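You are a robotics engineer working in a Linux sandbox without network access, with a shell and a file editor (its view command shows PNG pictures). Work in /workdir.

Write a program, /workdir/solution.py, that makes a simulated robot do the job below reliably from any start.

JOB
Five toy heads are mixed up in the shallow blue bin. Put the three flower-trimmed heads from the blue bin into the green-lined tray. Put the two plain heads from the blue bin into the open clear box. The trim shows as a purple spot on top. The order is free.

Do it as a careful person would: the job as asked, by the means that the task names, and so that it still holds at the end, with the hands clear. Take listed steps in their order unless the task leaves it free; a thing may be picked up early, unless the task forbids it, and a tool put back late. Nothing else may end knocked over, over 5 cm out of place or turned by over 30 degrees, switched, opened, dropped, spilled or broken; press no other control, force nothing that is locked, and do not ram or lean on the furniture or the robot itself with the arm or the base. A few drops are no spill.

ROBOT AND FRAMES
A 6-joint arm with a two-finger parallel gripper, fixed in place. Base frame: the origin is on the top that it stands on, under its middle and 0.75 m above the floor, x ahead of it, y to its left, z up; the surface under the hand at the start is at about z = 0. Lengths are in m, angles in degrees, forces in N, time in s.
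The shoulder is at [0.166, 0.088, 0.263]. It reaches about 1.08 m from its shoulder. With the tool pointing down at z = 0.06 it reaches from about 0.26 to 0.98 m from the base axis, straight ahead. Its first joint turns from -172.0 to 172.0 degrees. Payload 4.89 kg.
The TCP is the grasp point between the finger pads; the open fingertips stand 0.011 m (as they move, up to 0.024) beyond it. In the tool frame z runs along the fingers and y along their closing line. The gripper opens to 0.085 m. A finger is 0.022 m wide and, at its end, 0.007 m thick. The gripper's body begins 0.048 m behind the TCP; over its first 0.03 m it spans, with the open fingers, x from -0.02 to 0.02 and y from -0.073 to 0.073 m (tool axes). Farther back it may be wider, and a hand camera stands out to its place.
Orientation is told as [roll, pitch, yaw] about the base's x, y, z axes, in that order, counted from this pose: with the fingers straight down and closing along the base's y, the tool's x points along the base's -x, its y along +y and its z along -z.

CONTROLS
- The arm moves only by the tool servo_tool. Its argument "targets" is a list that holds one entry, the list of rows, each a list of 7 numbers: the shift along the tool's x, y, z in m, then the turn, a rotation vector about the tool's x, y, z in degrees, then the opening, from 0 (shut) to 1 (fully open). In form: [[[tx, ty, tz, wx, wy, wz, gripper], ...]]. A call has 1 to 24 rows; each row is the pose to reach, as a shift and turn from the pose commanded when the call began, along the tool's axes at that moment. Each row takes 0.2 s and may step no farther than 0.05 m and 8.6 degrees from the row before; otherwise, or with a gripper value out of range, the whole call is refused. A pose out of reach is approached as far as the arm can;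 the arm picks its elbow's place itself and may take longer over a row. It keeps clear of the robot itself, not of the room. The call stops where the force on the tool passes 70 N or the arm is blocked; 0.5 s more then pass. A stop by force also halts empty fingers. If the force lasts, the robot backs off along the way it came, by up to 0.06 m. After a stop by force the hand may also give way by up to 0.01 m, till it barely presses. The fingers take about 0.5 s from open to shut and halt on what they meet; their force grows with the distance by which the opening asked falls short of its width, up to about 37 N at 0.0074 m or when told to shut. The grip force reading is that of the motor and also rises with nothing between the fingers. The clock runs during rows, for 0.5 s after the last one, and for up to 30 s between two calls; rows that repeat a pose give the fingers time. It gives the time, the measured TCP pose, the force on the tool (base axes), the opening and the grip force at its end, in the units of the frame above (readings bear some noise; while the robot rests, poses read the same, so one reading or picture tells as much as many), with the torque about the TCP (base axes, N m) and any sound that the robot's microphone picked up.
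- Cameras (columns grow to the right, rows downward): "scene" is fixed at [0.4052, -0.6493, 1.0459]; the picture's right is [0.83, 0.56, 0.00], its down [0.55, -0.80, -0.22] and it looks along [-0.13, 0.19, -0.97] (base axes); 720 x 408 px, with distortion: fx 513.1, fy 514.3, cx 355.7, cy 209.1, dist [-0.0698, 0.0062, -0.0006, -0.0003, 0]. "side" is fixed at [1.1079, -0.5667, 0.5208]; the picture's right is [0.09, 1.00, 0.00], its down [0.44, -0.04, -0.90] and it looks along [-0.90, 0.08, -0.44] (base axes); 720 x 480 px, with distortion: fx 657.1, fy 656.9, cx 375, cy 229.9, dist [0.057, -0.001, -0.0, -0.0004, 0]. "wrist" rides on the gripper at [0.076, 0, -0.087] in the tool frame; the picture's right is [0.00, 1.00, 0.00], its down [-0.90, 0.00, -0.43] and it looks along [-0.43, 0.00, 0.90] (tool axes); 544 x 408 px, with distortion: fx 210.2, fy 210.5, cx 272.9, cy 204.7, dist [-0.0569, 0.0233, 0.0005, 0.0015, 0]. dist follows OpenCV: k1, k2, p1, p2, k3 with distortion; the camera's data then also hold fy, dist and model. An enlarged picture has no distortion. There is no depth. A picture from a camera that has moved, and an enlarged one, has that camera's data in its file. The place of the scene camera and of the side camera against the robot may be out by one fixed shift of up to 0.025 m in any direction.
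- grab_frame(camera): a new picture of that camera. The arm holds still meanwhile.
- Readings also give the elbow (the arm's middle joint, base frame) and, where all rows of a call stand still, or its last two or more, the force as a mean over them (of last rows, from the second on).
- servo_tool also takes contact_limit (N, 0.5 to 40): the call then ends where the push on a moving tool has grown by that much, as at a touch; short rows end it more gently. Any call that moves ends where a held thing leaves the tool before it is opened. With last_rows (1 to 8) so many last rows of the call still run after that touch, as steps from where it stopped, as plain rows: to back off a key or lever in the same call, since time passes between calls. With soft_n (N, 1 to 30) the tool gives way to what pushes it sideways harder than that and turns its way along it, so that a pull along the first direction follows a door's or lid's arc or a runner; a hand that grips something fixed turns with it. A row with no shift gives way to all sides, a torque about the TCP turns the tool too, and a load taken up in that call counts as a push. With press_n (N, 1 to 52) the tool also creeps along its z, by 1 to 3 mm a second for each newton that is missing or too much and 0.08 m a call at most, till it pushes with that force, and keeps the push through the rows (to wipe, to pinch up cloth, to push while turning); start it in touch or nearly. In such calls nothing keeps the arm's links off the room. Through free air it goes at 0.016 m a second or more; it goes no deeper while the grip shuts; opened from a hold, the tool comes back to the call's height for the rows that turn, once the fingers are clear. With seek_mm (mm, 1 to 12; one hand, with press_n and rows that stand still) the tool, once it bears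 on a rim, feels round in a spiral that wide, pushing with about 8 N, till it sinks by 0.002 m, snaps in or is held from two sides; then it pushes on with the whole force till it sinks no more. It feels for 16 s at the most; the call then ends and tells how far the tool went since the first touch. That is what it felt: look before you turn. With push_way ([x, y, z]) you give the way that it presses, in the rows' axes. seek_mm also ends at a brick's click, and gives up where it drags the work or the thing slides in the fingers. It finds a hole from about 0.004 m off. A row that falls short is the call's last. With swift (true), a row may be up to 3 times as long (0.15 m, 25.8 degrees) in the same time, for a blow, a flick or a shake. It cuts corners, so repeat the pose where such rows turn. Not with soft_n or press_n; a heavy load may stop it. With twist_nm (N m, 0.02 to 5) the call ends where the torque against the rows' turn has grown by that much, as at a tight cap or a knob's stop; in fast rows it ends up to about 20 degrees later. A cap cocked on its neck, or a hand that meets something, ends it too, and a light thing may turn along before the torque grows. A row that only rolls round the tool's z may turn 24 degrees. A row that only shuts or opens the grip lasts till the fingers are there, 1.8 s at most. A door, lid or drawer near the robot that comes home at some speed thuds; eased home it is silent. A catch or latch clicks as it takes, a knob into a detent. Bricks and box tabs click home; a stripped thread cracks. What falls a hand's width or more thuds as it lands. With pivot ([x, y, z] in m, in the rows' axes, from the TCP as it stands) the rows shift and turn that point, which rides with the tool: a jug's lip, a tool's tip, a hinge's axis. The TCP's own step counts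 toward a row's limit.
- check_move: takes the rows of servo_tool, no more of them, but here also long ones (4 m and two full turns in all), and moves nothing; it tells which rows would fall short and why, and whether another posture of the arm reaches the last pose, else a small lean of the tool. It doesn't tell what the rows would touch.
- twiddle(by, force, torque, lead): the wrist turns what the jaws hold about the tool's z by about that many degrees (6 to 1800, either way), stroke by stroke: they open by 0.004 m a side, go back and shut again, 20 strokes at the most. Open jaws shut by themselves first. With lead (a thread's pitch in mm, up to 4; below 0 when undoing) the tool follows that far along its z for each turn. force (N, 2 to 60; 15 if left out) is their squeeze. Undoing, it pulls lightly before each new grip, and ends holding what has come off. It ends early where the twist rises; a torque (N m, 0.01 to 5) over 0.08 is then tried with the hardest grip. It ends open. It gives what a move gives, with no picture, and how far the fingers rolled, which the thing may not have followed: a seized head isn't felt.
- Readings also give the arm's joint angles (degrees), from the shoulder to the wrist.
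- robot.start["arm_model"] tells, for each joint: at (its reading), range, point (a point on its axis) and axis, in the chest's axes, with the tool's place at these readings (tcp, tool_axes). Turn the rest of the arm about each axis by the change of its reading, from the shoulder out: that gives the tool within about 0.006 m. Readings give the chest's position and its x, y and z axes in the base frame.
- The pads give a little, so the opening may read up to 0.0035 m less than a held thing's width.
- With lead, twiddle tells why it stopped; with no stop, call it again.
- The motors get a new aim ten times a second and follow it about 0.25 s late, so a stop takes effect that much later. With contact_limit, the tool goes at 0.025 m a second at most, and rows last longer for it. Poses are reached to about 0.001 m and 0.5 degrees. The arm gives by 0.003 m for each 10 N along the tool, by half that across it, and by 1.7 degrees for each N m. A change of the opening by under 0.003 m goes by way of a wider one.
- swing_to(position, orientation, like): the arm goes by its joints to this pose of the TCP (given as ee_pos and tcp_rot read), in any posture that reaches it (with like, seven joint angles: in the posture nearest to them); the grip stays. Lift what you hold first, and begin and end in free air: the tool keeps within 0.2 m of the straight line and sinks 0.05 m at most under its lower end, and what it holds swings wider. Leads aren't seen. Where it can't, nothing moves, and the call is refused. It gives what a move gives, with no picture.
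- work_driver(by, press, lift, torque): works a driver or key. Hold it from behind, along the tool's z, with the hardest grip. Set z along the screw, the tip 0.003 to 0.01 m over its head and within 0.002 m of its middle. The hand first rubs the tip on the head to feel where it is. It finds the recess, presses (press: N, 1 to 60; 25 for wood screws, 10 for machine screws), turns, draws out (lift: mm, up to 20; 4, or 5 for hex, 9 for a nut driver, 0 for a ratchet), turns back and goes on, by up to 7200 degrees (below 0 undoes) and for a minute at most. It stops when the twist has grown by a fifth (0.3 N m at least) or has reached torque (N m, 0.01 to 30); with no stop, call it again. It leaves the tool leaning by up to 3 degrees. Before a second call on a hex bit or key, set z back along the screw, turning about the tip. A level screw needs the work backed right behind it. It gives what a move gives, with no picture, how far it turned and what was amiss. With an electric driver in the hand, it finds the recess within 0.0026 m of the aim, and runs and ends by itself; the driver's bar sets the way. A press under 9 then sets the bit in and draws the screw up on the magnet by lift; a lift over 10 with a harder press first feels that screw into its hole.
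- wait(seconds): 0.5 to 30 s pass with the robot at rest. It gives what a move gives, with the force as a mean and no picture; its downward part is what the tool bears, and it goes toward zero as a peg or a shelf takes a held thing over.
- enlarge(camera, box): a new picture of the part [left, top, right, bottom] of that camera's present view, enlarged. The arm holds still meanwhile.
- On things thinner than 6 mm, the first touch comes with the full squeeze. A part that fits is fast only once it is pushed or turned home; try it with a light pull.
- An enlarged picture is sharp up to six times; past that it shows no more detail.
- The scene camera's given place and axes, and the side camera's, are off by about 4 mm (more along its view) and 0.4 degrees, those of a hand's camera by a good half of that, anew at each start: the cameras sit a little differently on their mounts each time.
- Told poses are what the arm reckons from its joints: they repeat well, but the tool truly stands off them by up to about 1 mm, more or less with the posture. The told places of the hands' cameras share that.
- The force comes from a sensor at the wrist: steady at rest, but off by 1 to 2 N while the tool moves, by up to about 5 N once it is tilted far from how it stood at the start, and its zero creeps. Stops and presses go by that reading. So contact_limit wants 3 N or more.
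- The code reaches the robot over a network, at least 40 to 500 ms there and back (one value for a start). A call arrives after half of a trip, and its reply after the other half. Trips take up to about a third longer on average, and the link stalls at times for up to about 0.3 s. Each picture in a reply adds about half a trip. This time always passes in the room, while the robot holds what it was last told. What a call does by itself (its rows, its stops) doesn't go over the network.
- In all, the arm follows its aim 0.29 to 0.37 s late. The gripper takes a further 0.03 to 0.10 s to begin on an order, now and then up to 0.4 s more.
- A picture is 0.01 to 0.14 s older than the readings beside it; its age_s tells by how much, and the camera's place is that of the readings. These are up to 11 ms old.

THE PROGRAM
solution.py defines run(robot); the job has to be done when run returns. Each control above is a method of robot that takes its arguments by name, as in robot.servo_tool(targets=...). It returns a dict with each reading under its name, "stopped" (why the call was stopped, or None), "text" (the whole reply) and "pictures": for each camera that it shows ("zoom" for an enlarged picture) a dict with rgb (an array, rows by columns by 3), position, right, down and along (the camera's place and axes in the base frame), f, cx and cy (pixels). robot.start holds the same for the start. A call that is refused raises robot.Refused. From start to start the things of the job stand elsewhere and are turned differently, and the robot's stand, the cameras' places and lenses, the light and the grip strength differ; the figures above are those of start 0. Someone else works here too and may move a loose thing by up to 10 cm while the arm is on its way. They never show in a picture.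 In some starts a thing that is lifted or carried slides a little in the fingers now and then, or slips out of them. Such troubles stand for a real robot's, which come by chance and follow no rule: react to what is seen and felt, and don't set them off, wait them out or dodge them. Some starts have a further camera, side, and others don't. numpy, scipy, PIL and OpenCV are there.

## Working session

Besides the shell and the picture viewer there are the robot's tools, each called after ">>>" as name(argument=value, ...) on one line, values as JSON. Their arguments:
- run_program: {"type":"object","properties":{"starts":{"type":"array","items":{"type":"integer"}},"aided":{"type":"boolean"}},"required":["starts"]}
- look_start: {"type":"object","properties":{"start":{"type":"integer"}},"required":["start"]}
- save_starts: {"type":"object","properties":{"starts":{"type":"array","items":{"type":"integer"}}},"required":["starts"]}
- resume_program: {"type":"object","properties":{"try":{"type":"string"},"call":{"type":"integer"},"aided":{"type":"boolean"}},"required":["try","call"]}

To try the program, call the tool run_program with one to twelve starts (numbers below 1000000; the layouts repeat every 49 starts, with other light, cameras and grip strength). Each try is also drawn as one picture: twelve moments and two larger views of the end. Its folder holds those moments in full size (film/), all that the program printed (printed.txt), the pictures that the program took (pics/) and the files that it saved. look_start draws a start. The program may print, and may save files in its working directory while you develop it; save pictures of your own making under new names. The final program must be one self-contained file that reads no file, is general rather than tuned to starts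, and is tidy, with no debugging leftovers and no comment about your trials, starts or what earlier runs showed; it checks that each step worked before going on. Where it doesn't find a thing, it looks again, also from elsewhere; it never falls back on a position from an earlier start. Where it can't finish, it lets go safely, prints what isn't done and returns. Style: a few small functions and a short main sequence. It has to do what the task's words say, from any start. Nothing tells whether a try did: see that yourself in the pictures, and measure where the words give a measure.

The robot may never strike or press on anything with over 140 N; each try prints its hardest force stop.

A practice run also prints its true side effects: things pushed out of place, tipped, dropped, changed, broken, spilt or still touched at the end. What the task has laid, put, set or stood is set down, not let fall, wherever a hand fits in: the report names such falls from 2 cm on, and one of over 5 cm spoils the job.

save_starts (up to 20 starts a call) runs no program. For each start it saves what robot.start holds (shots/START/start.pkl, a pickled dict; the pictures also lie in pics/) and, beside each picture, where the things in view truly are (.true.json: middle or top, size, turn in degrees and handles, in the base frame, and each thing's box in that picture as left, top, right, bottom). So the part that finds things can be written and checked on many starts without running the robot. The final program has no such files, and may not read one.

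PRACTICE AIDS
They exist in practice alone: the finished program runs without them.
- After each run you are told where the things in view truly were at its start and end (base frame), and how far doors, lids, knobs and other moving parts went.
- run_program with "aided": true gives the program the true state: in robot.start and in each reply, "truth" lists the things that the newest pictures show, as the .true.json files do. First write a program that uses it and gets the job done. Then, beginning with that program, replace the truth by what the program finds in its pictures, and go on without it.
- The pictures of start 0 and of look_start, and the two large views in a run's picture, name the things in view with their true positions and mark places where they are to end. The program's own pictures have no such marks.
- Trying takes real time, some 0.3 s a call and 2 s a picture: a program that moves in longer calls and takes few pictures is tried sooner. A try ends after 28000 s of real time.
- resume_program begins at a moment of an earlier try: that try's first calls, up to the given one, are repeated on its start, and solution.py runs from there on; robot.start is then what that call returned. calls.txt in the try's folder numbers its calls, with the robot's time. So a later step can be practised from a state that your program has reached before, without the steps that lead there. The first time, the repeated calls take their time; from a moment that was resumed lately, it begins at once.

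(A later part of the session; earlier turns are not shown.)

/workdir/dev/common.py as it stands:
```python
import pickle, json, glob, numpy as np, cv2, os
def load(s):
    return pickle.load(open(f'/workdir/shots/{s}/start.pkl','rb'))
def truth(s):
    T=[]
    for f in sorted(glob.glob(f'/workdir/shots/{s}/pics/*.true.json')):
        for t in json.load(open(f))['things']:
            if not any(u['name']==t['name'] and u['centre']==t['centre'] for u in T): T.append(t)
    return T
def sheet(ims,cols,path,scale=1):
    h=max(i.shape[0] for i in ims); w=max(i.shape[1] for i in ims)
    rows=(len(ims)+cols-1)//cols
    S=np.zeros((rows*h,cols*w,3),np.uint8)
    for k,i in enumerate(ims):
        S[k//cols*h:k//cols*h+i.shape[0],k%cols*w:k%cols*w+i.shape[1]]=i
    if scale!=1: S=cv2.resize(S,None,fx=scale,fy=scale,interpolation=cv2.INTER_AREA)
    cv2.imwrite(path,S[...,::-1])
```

View /workdir/dev/scene0.png

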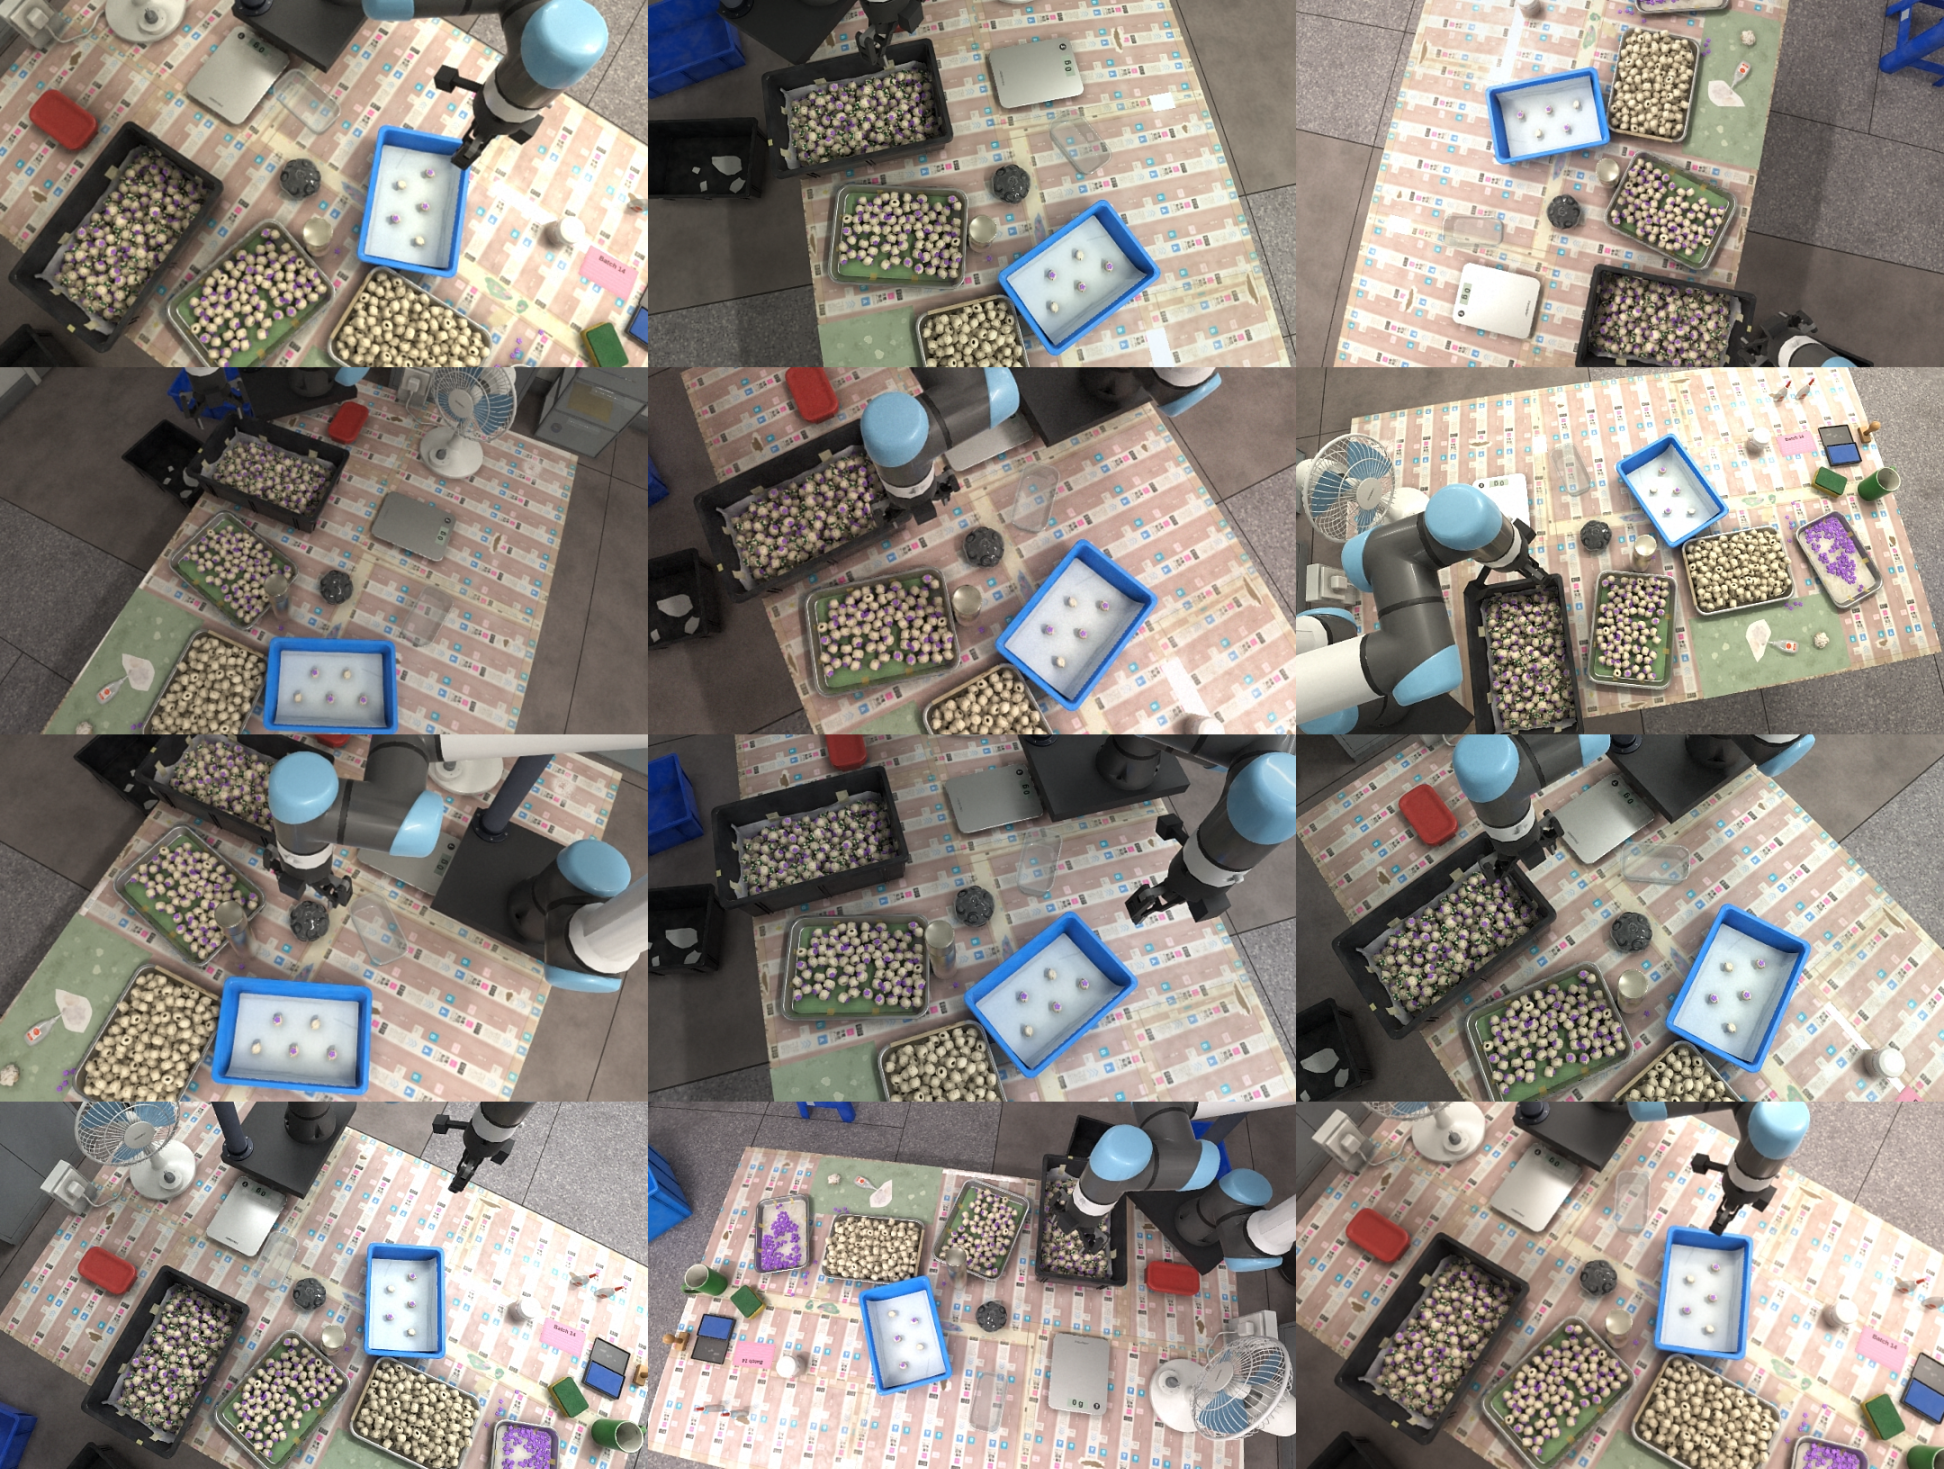

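View /workdir/dev/wrist0.png

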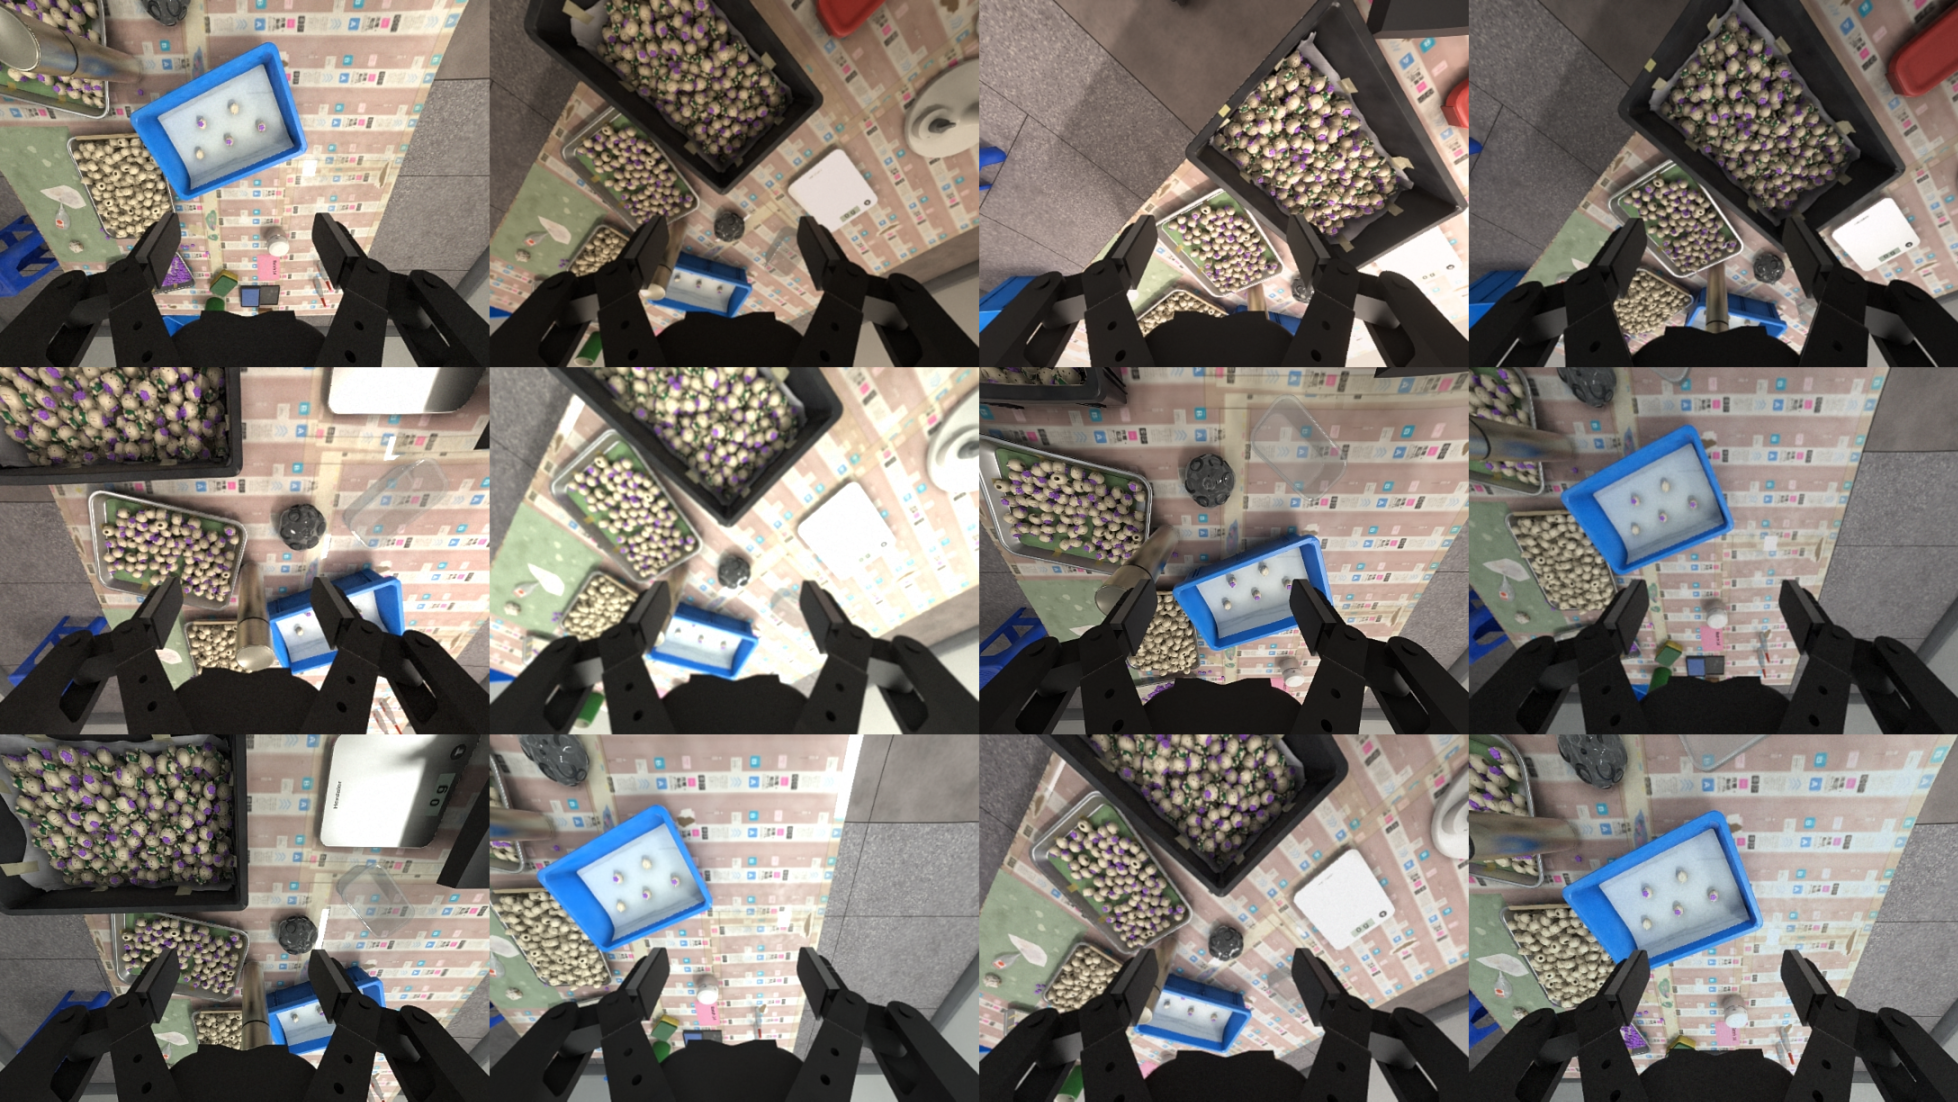

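View /workdir/dev/scene12.png

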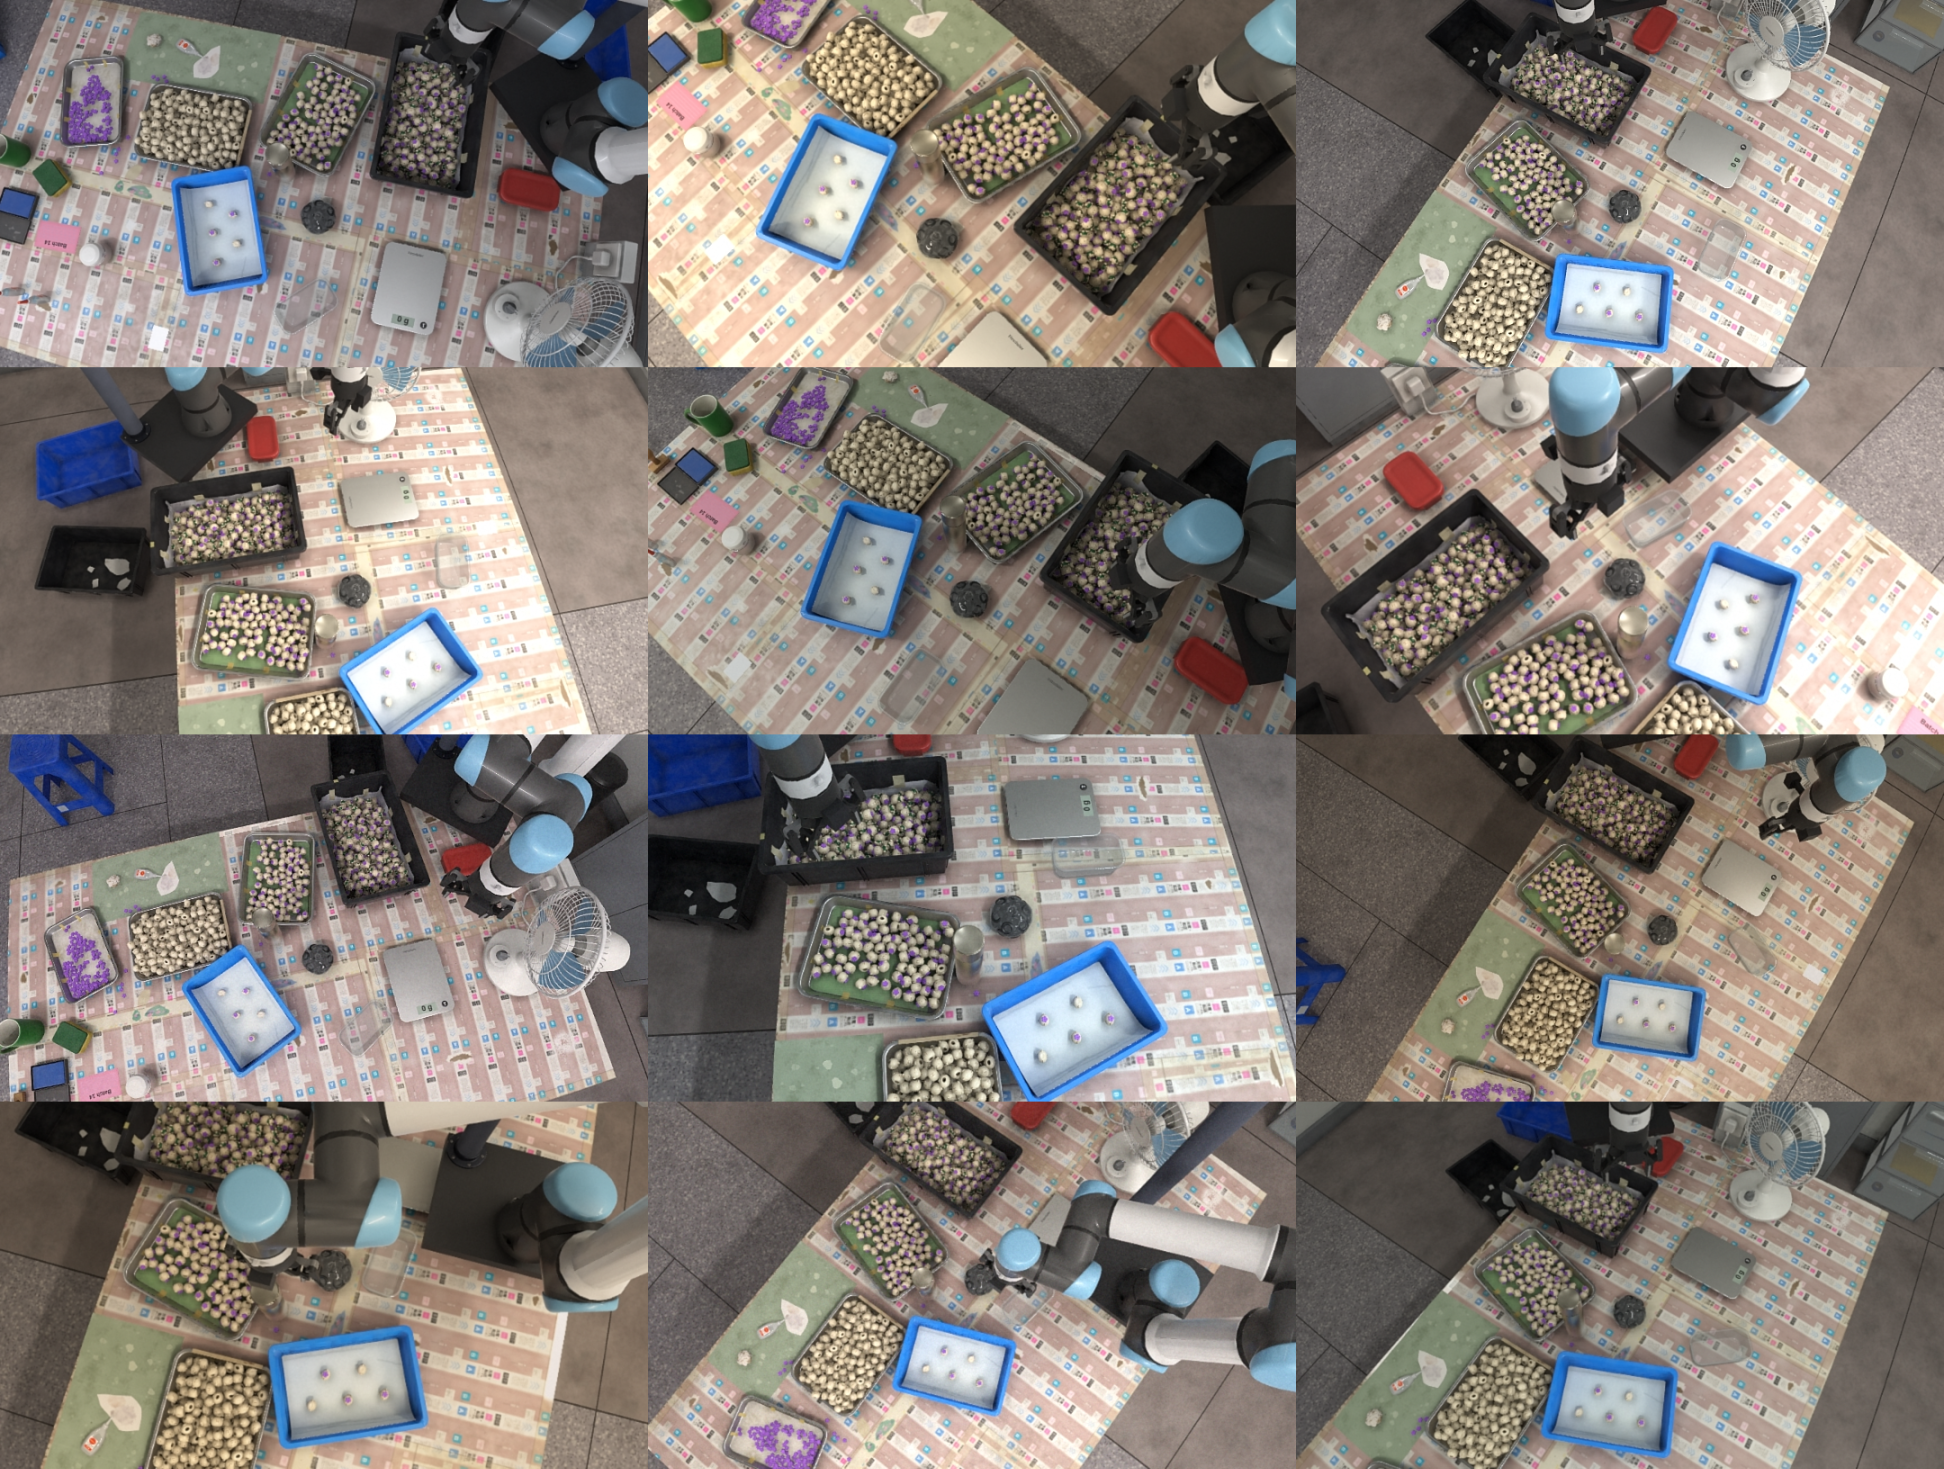

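View /workdir/dev/scene36.png

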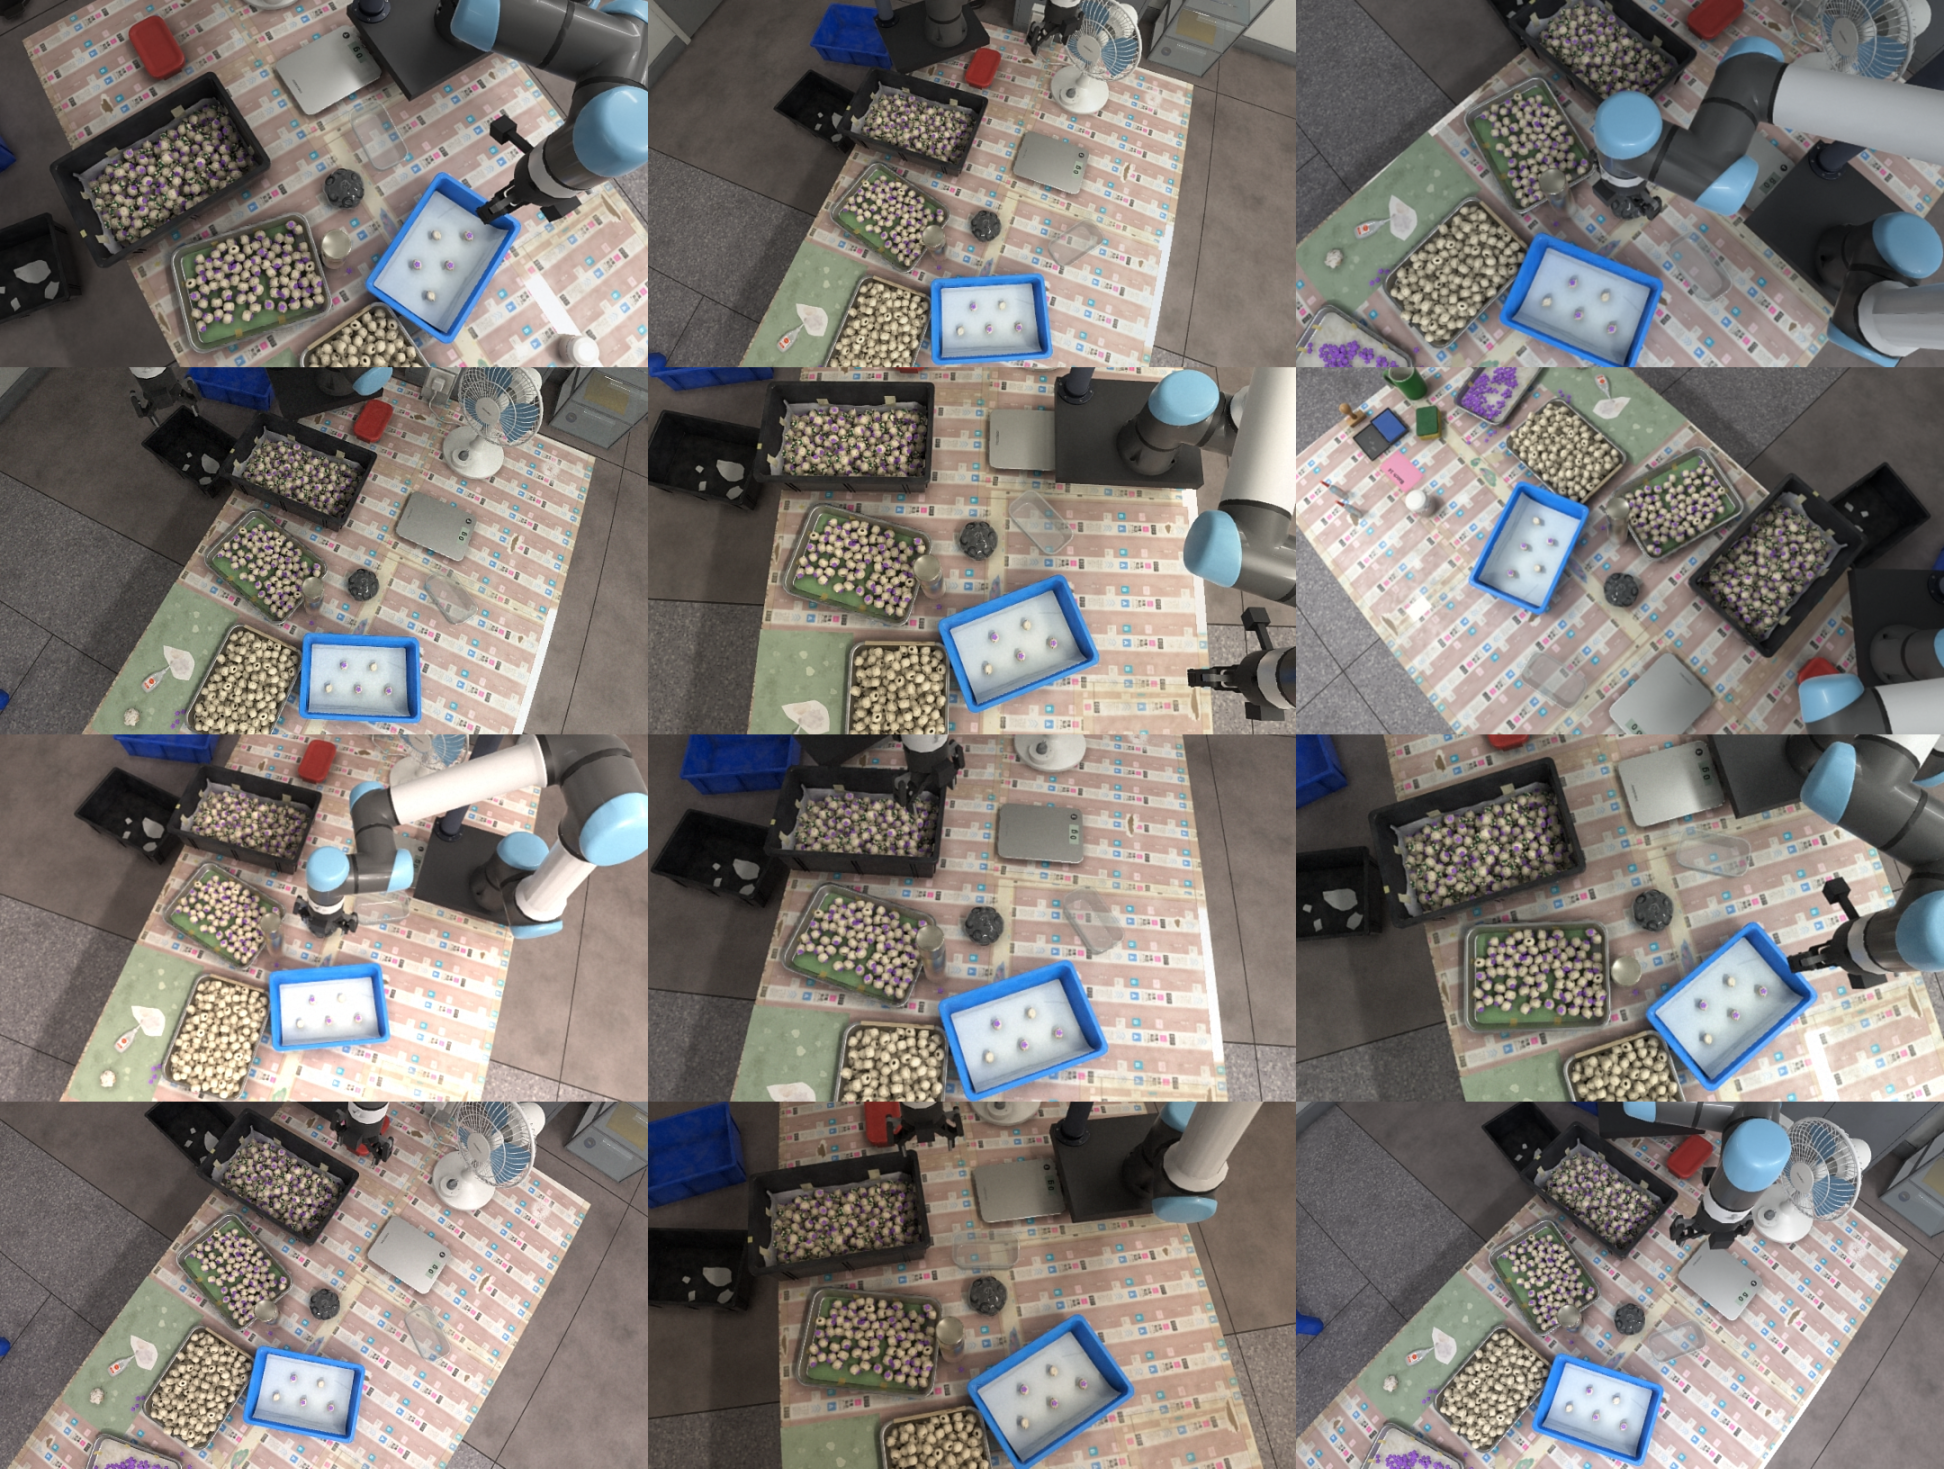

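```bash
cd /workdir/dev; python3 -c "
from common import *
for s in [1,2,3,5,10,45,22,31]:
    T=truth(s)
    print(s)
    for t in T: print('   ',t['name'],t['centre'],t.get('yaw'),t.get('tilt'),t.get('foot_top_z'))
"
```

```text
1
    flower-trimmed head [0.932, -0.293, 0.016] -46.0 1 [0.004, 0.027]
    green-lined tray [0.586, -0.413, 0.013] -59.0 0 [0.0, 0.026]
    flower-trimmed head [1.033, -0.203, 0.015] -46.0 3 [0.004, 0.027]
    flower-trimmed head [1.003, -0.278, 0.016] -45.0 3 [0.004, 0.028]
    plain toy head [0.974, -0.352, 0.013] -45.0 3 [0.004, 0.023]
    sample box [0.821, 0.008, 0.03] -21.0 0 [0.0, 0.061]
    plain toy head [0.962, -0.218, 0.014] -45.0 0 [0.004, 0.023]
    bear cub figure [0.409, -0.186, 0.053] -149.0 36 [0.031, 0.075]
    bear cub figure [0.417, -0.157, 0.047] 4.0 98 [0.03, 0.063]
    bear cub figure [0.498, -0.2, 0.048] 3.0 96 [0.035, 0.061]
    bear cub figure [0.45, -0.147, 0.041] -30.0 48 [0.016, 0.065]
    bear cub figure [0.465, -0.162, 0.038] 123.0 46 [0.014, 0.063]
    bear cub figure [0.421, -0.113, 0.042] -31.0 54 [0.02, 0.064]
    bear cub figure [0.418, -0.092, 0.043] 123.0 20 [0.022, 0.065]
    bear cub figure [0.442, -0.189, 0.04] -31.0 77 [0.021, 0.059]
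    bear cub figure [0.449, -0.095, 0.04] 80.0 35 [0.016, 0.064]
2
    flower-trimmed head [0.932, -0.293, 0.016] -46.0 1 [0.004, 0.027]
    green-lined tray [0.586, -0.413, 0.013] -59.0 0 [0.0, 0.026]
    flower-trimmed head [1.033, -0.203, 0.015] -46.0 3 [0.004, 0.027]
    flower-trimmed head [1.003, -0.278, 0.016] -45.0 3 [0.004, 0.028]
    plain toy head [0.974, -0.352, 0.013] -45.0 3 [0.004, 0.023]
    sample box [0.823, 0.07, 0.03] 55.0 0 [0.0, 0.061]
    plain toy head [0.962, -0.218, 0.014] -45.0 0 [0.004, 0.023]
    bear cub figure [0.277, -0.334, 0.042] -47.0 72 [0.024, 0.059]
    bear cub figure [0.315, -0.35, 0.038] 133.0 71 [0.018, 0.058]
    bear cub figure [0.277, -0.39, 0.031] -53.0 60 [0.013, 0.05]
    bear cub figure [0.278, -0.358, 0.036] -39.0 120 [0.014, 0.057]
    bear cub figure [0.304, -0.376, 0.03] 163.0 110 [0.01, 0.051]
    bear cub figure [0.331, -0.367, 0.033] -133.0 61 [0.015, 0.051]
    bear cub figure [0.317, -0.325, 0.039] -136.0 18 [0.017, 0.061]
    bear cub figure [0.347, -0.326, 0.043] -104.0 112 [0.022, 0.064]
    bear cub figure [0.253, -0.367, 0.034] -65.0 101 [0.018, 0.05]
3
    flower-trimmed head [0.932, -0.293, 0.016] -46.0 1 [0.004, 0.027]
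    green-lined tray [0.586, -0.413, 0.013] -59.0 0 [0.0, 0.026]
    flower-trimmed head [1.033, -0.203, 0.015] -46.0 3 [0.004, 0.027]
    flower-trimmed head [1.003, -0.278, 0.016] -45.0 3 [0.004, 0.028]
    plain toy head [0.974, -0.352, 0.013] -45.0 3 [0.004, 0.023]
    sample box [0.899, 0.027, 0.03] -54.0 0 [0.0, 0.061]
    plain toy head [0.962, -0.218, 0.014] -45.0 0 [0.004, 0.023]
    bear cub figure [0.366, -0.276, 0.047] 126.0 99 [0.032, 0.062]
    bear cub figure [0.347, -0.326, 0.043] -104.0 112 [0.022, 0.064]
    bear cub figure [0.374, -0.294, 0.042] 48.0 110 [0.02, 0.063]
    bear cub figure [0.317, -0.325, 0.039] -136.0 18 [0.017, 0.061]
    crate [0.347, -0.23, 0.06] -44.0 0 [0.0, 0.12]
    bear cub figure [0.302, -0.256, 0.047] 53.0 52 [0.024, 0.069]
    bear cub figure [0.302, -0.306, 0.041] -50.0 50 [0.017, 0.064]
    bear cub figure [0.351, -0.266, 0.04] 134.0 34 [0.017, 0.062]
    bear cub figure [0.365, -0.238, 0.047] -82.0 122 [0.024, 0.071]
5
    flower-trimmed head [0.932, -0.293, 0.016] -46.0 1 [0.004, 0.027]
    green-lined tray [0.586, -0.413, 0.013] -59.0 0 [0.0, 0.026]
    flower-trimmed head [1.033, -0.203, 0.015] -46.0 3 [0.004, 0.027]
    flower-trimmed head [1.003, -0.278, 0.016] -45.0 3 [0.004, 0.028]
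    plain toy head [0.974, -0.352, 0.013] -45.0 3 [0.004, 0.023]
    sample box [0.856, 0.019, 0.03] -119.0 0 [0.0, 0.061]
    plain toy head [0.962, -0.218, 0.014] -45.0 0 [0.004, 0.023]
    flask lid [0.751, -0.316, 0.197] -45.0 0 [0.175, 0.22]
    bear cub figure [0.498, -0.2, 0.048] 3.0 96 [0.035, 0.061]
    bear cub figure [0.5, -0.164, 0.036] 175.0 21 [0.013, 0.058]
    bear cub figure [0.482, -0.172, 0.035] -20.0 67 [0.012, 0.057]
    bear cub figure [0.465, -0.162, 0.038] 123.0 46 [0.014, 0.063]
    bear cub figure [0.45, -0.147, 0.041] -30.0 48 [0.016, 0.065]
    bear cub figure [0.492, -0.21, 0.035] 92.0 130 [0.012, 0.057]
    bear cub figure [0.487, -0.146, 0.031] -59.0 56 [0.007, 0.054]
    bear cub figure [0.51, -0.152, 0.027] -70.0 42 [0.006, 0.048]
10
    flower-trimmed head [0.932, -0.293, 0.016] -46.0 1 [0.004, 0.027]
    green-lined tray [0.586, -0.413, 0.013] -59.0 0 [0.0, 0.026]
    flower-trimmed head [1.033, -0.203, 0.015] -46.0 3 [0.004, 0.027]
    flower-trimmed head [1.003, -0.278, 0.016] -45.0 3 [0.004, 0.028]
    plain toy head [0.974, -0.352, 0.013] -45.0 3 [0.004, 0.023]
    sample box [0.894, 0.025, 0.03] 40.0 0 [0.0, 0.061]
    plain toy head [0.962, -0.218, 0.014] -45.0 0 [0.004, 0.023]
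    flask lid [0.751, -0.316, 0.197] -45.0 0 [0.175, 0.22]
    bear cub figure [0.498, -0.2, 0.048] 3.0 96 [0.035, 0.061]
    bear cub figure [0.5, -0.164, 0.036] 175.0 21 [0.013, 0.058]
    bear cub figure [0.482, -0.172, 0.035] -20.0 67 [0.012, 0.057]
    bear cub figure [0.465, -0.162, 0.038] 123.0 46 [0.014, 0.063]
    bear cub figure [0.492, -0.21, 0.035] 92.0 130 [0.012, 0.057]
    bear cub figure [0.45, -0.147, 0.041] -30.0 48 [0.016, 0.065]
    bear cub figure [0.51, -0.152, 0.027] -70.0 42 [0.006, 0.048]
    bear cub figure [0.487, -0.146, 0.031] -59.0 56 [0.007, 0.054]
45
    flower-trimmed head [0.866, 0.452, 0.016] -1.0 1 [0.004, 0.027]
    green-lined tray [0.706, 0.122, 0.013] -14.0 0 [0.0, 0.026]
    flower-trimmed head [0.874, 0.586, 0.015] -1.0 3 [0.004, 0.027]
    flower-trimmed head [0.906, 0.513, 0.016] 0.0 3 [0.004, 0.028]
    plain toy head [0.937, 0.439, 0.013] 0.0 3 [0.004, 0.023]
    sample box [0.544, 0.7, 0.03] 58.0 0 [0.0, 0.061]
    plain toy head [0.835, 0.526, 0.014] 0.0 0 [0.004, 0.023]
    bear cub figure [0.357, 0.251, 0.042] 118.0 93 [0.029, 0.055]
    bear cub figure [0.361, 0.23, 0.043] 168.0 20 [0.022, 0.065]
    bear cub figure [0.385, 0.25, 0.04] 125.0 35 [0.016, 0.064]
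    bear cub figure [0.323, 0.237, 0.035] 50.0 86 [0.021, 0.049]
    bear cub figure [0.378, 0.218, 0.042] 14.0 54 [0.02, 0.064]
    bear cub figure [0.345, 0.251, 0.024] -28.0 41 [0.0, 0.048]
    bear cub figure [0.401, 0.246, 0.033] -27.0 82 [0.017, 0.048]
    bear cub figure [0.312, 0.195, 0.036] 32.0 99 [0.018, 0.054]
    bear cub figure [0.315, 0.212, 0.028] 99.0 72 [0.007, 0.05]
22
    flower-trimmed head [0.516, -0.348, 0.016] -1.0 1 [0.004, 0.027]
    green-lined tray [0.356, -0.678, 0.013] -14.0 0 [0.0, 0.026]
    flower-trimmed head [0.524, -0.214, 0.015] -1.0 3 [0.004, 0.027]
    flower-trimmed head [0.556, -0.287, 0.016] 0.0 3 [0.004, 0.028]
    plain toy head [0.587, -0.361, 0.013] 0.0 3 [0.004, 0.023]
    sample box [0.257, -0.246, 0.03] -8.0 0 [0.0, 0.061]
    plain toy head [0.485, -0.274, 0.014] 0.0 0 [0.004, 0.023]
    flask lid [0.405, -0.493, 0.197] 0.0 0 [0.175, 0.22]
    tyre bag [0.288, -0.393, 0.025] None None None
    vacuum flask [0.405, -0.493, 0.1] 0.0 0 [0.0, 0.2]
    flower-trimmed head [0.313, -0.532, 0.016] -37.0 86 [0.001, 0.031]
    shallow bin [0.528, -0.298, 0.039] 24.0 0 [0.0, 0.078]
    flower-trimmed head [0.295, -0.538, 0.015] -118.0 0 [0.004, 0.026]
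    flower-trimmed head [0.352, -0.541, 0.013] -16.0 93 [-0.004, 0.03]
    flower-trimmed head [0.375, -0.545, 0.017] -155.0 41 [-0.002, 0.036]
    flower-trimmed head [0.32, -0.559, 0.016] 19.0 53 [-0.003, 0.036]
31
    flower-trimmed head [0.516, -0.398, 0.016] -1.0 1 [0.004, 0.027]
    green-lined tray [0.356, -0.728, 0.013] -14.0 0 [0.0, 0.026]
    flower-trimmed head [0.524, -0.264, 0.015] -1.0 3 [0.004, 0.027]
    flower-trimmed head [0.556, -0.337, 0.016] 0.0 3 [0.004, 0.028]
    plain toy head [0.587, -0.411, 0.013] 0.0 3 [0.004, 0.023]
    sample box [0.277, -0.297, 0.03] -91.0 0 [0.0, 0.061]
    plain toy head [0.485, -0.324, 0.014] 0.0 0 [0.004, 0.023]
    flask lid [0.405, -0.543, 0.197] 0.0 0 [0.175, 0.22]
    vacuum flask [0.405, -0.543, 0.1] 0.0 0 [0.0, 0.2]
    tyre bag [0.288, -0.443, 0.025] None None None
    plastic flower [0.449, -0.529, 0.002] 16.0 0 [0.0, 0.004]
    flower-trimmed head [0.433, -0.604, 0.029] -70.0 52 [0.012, 0.045]
    flower-trimmed head [0.313, -0.582, 0.016] -37.0 86 [0.001, 0.031]
    flower-trimmed head [0.375, -0.595, 0.017] -155.0 41 [-0.002, 0.036]
    flower-trimmed head [0.352, -0.591, 0.013] -16.0 93 [-0.004, 0.03]
    flower-trimmed head [0.397, -0.6, 0.015] -70.0 180 [0.004, 0.026]
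```

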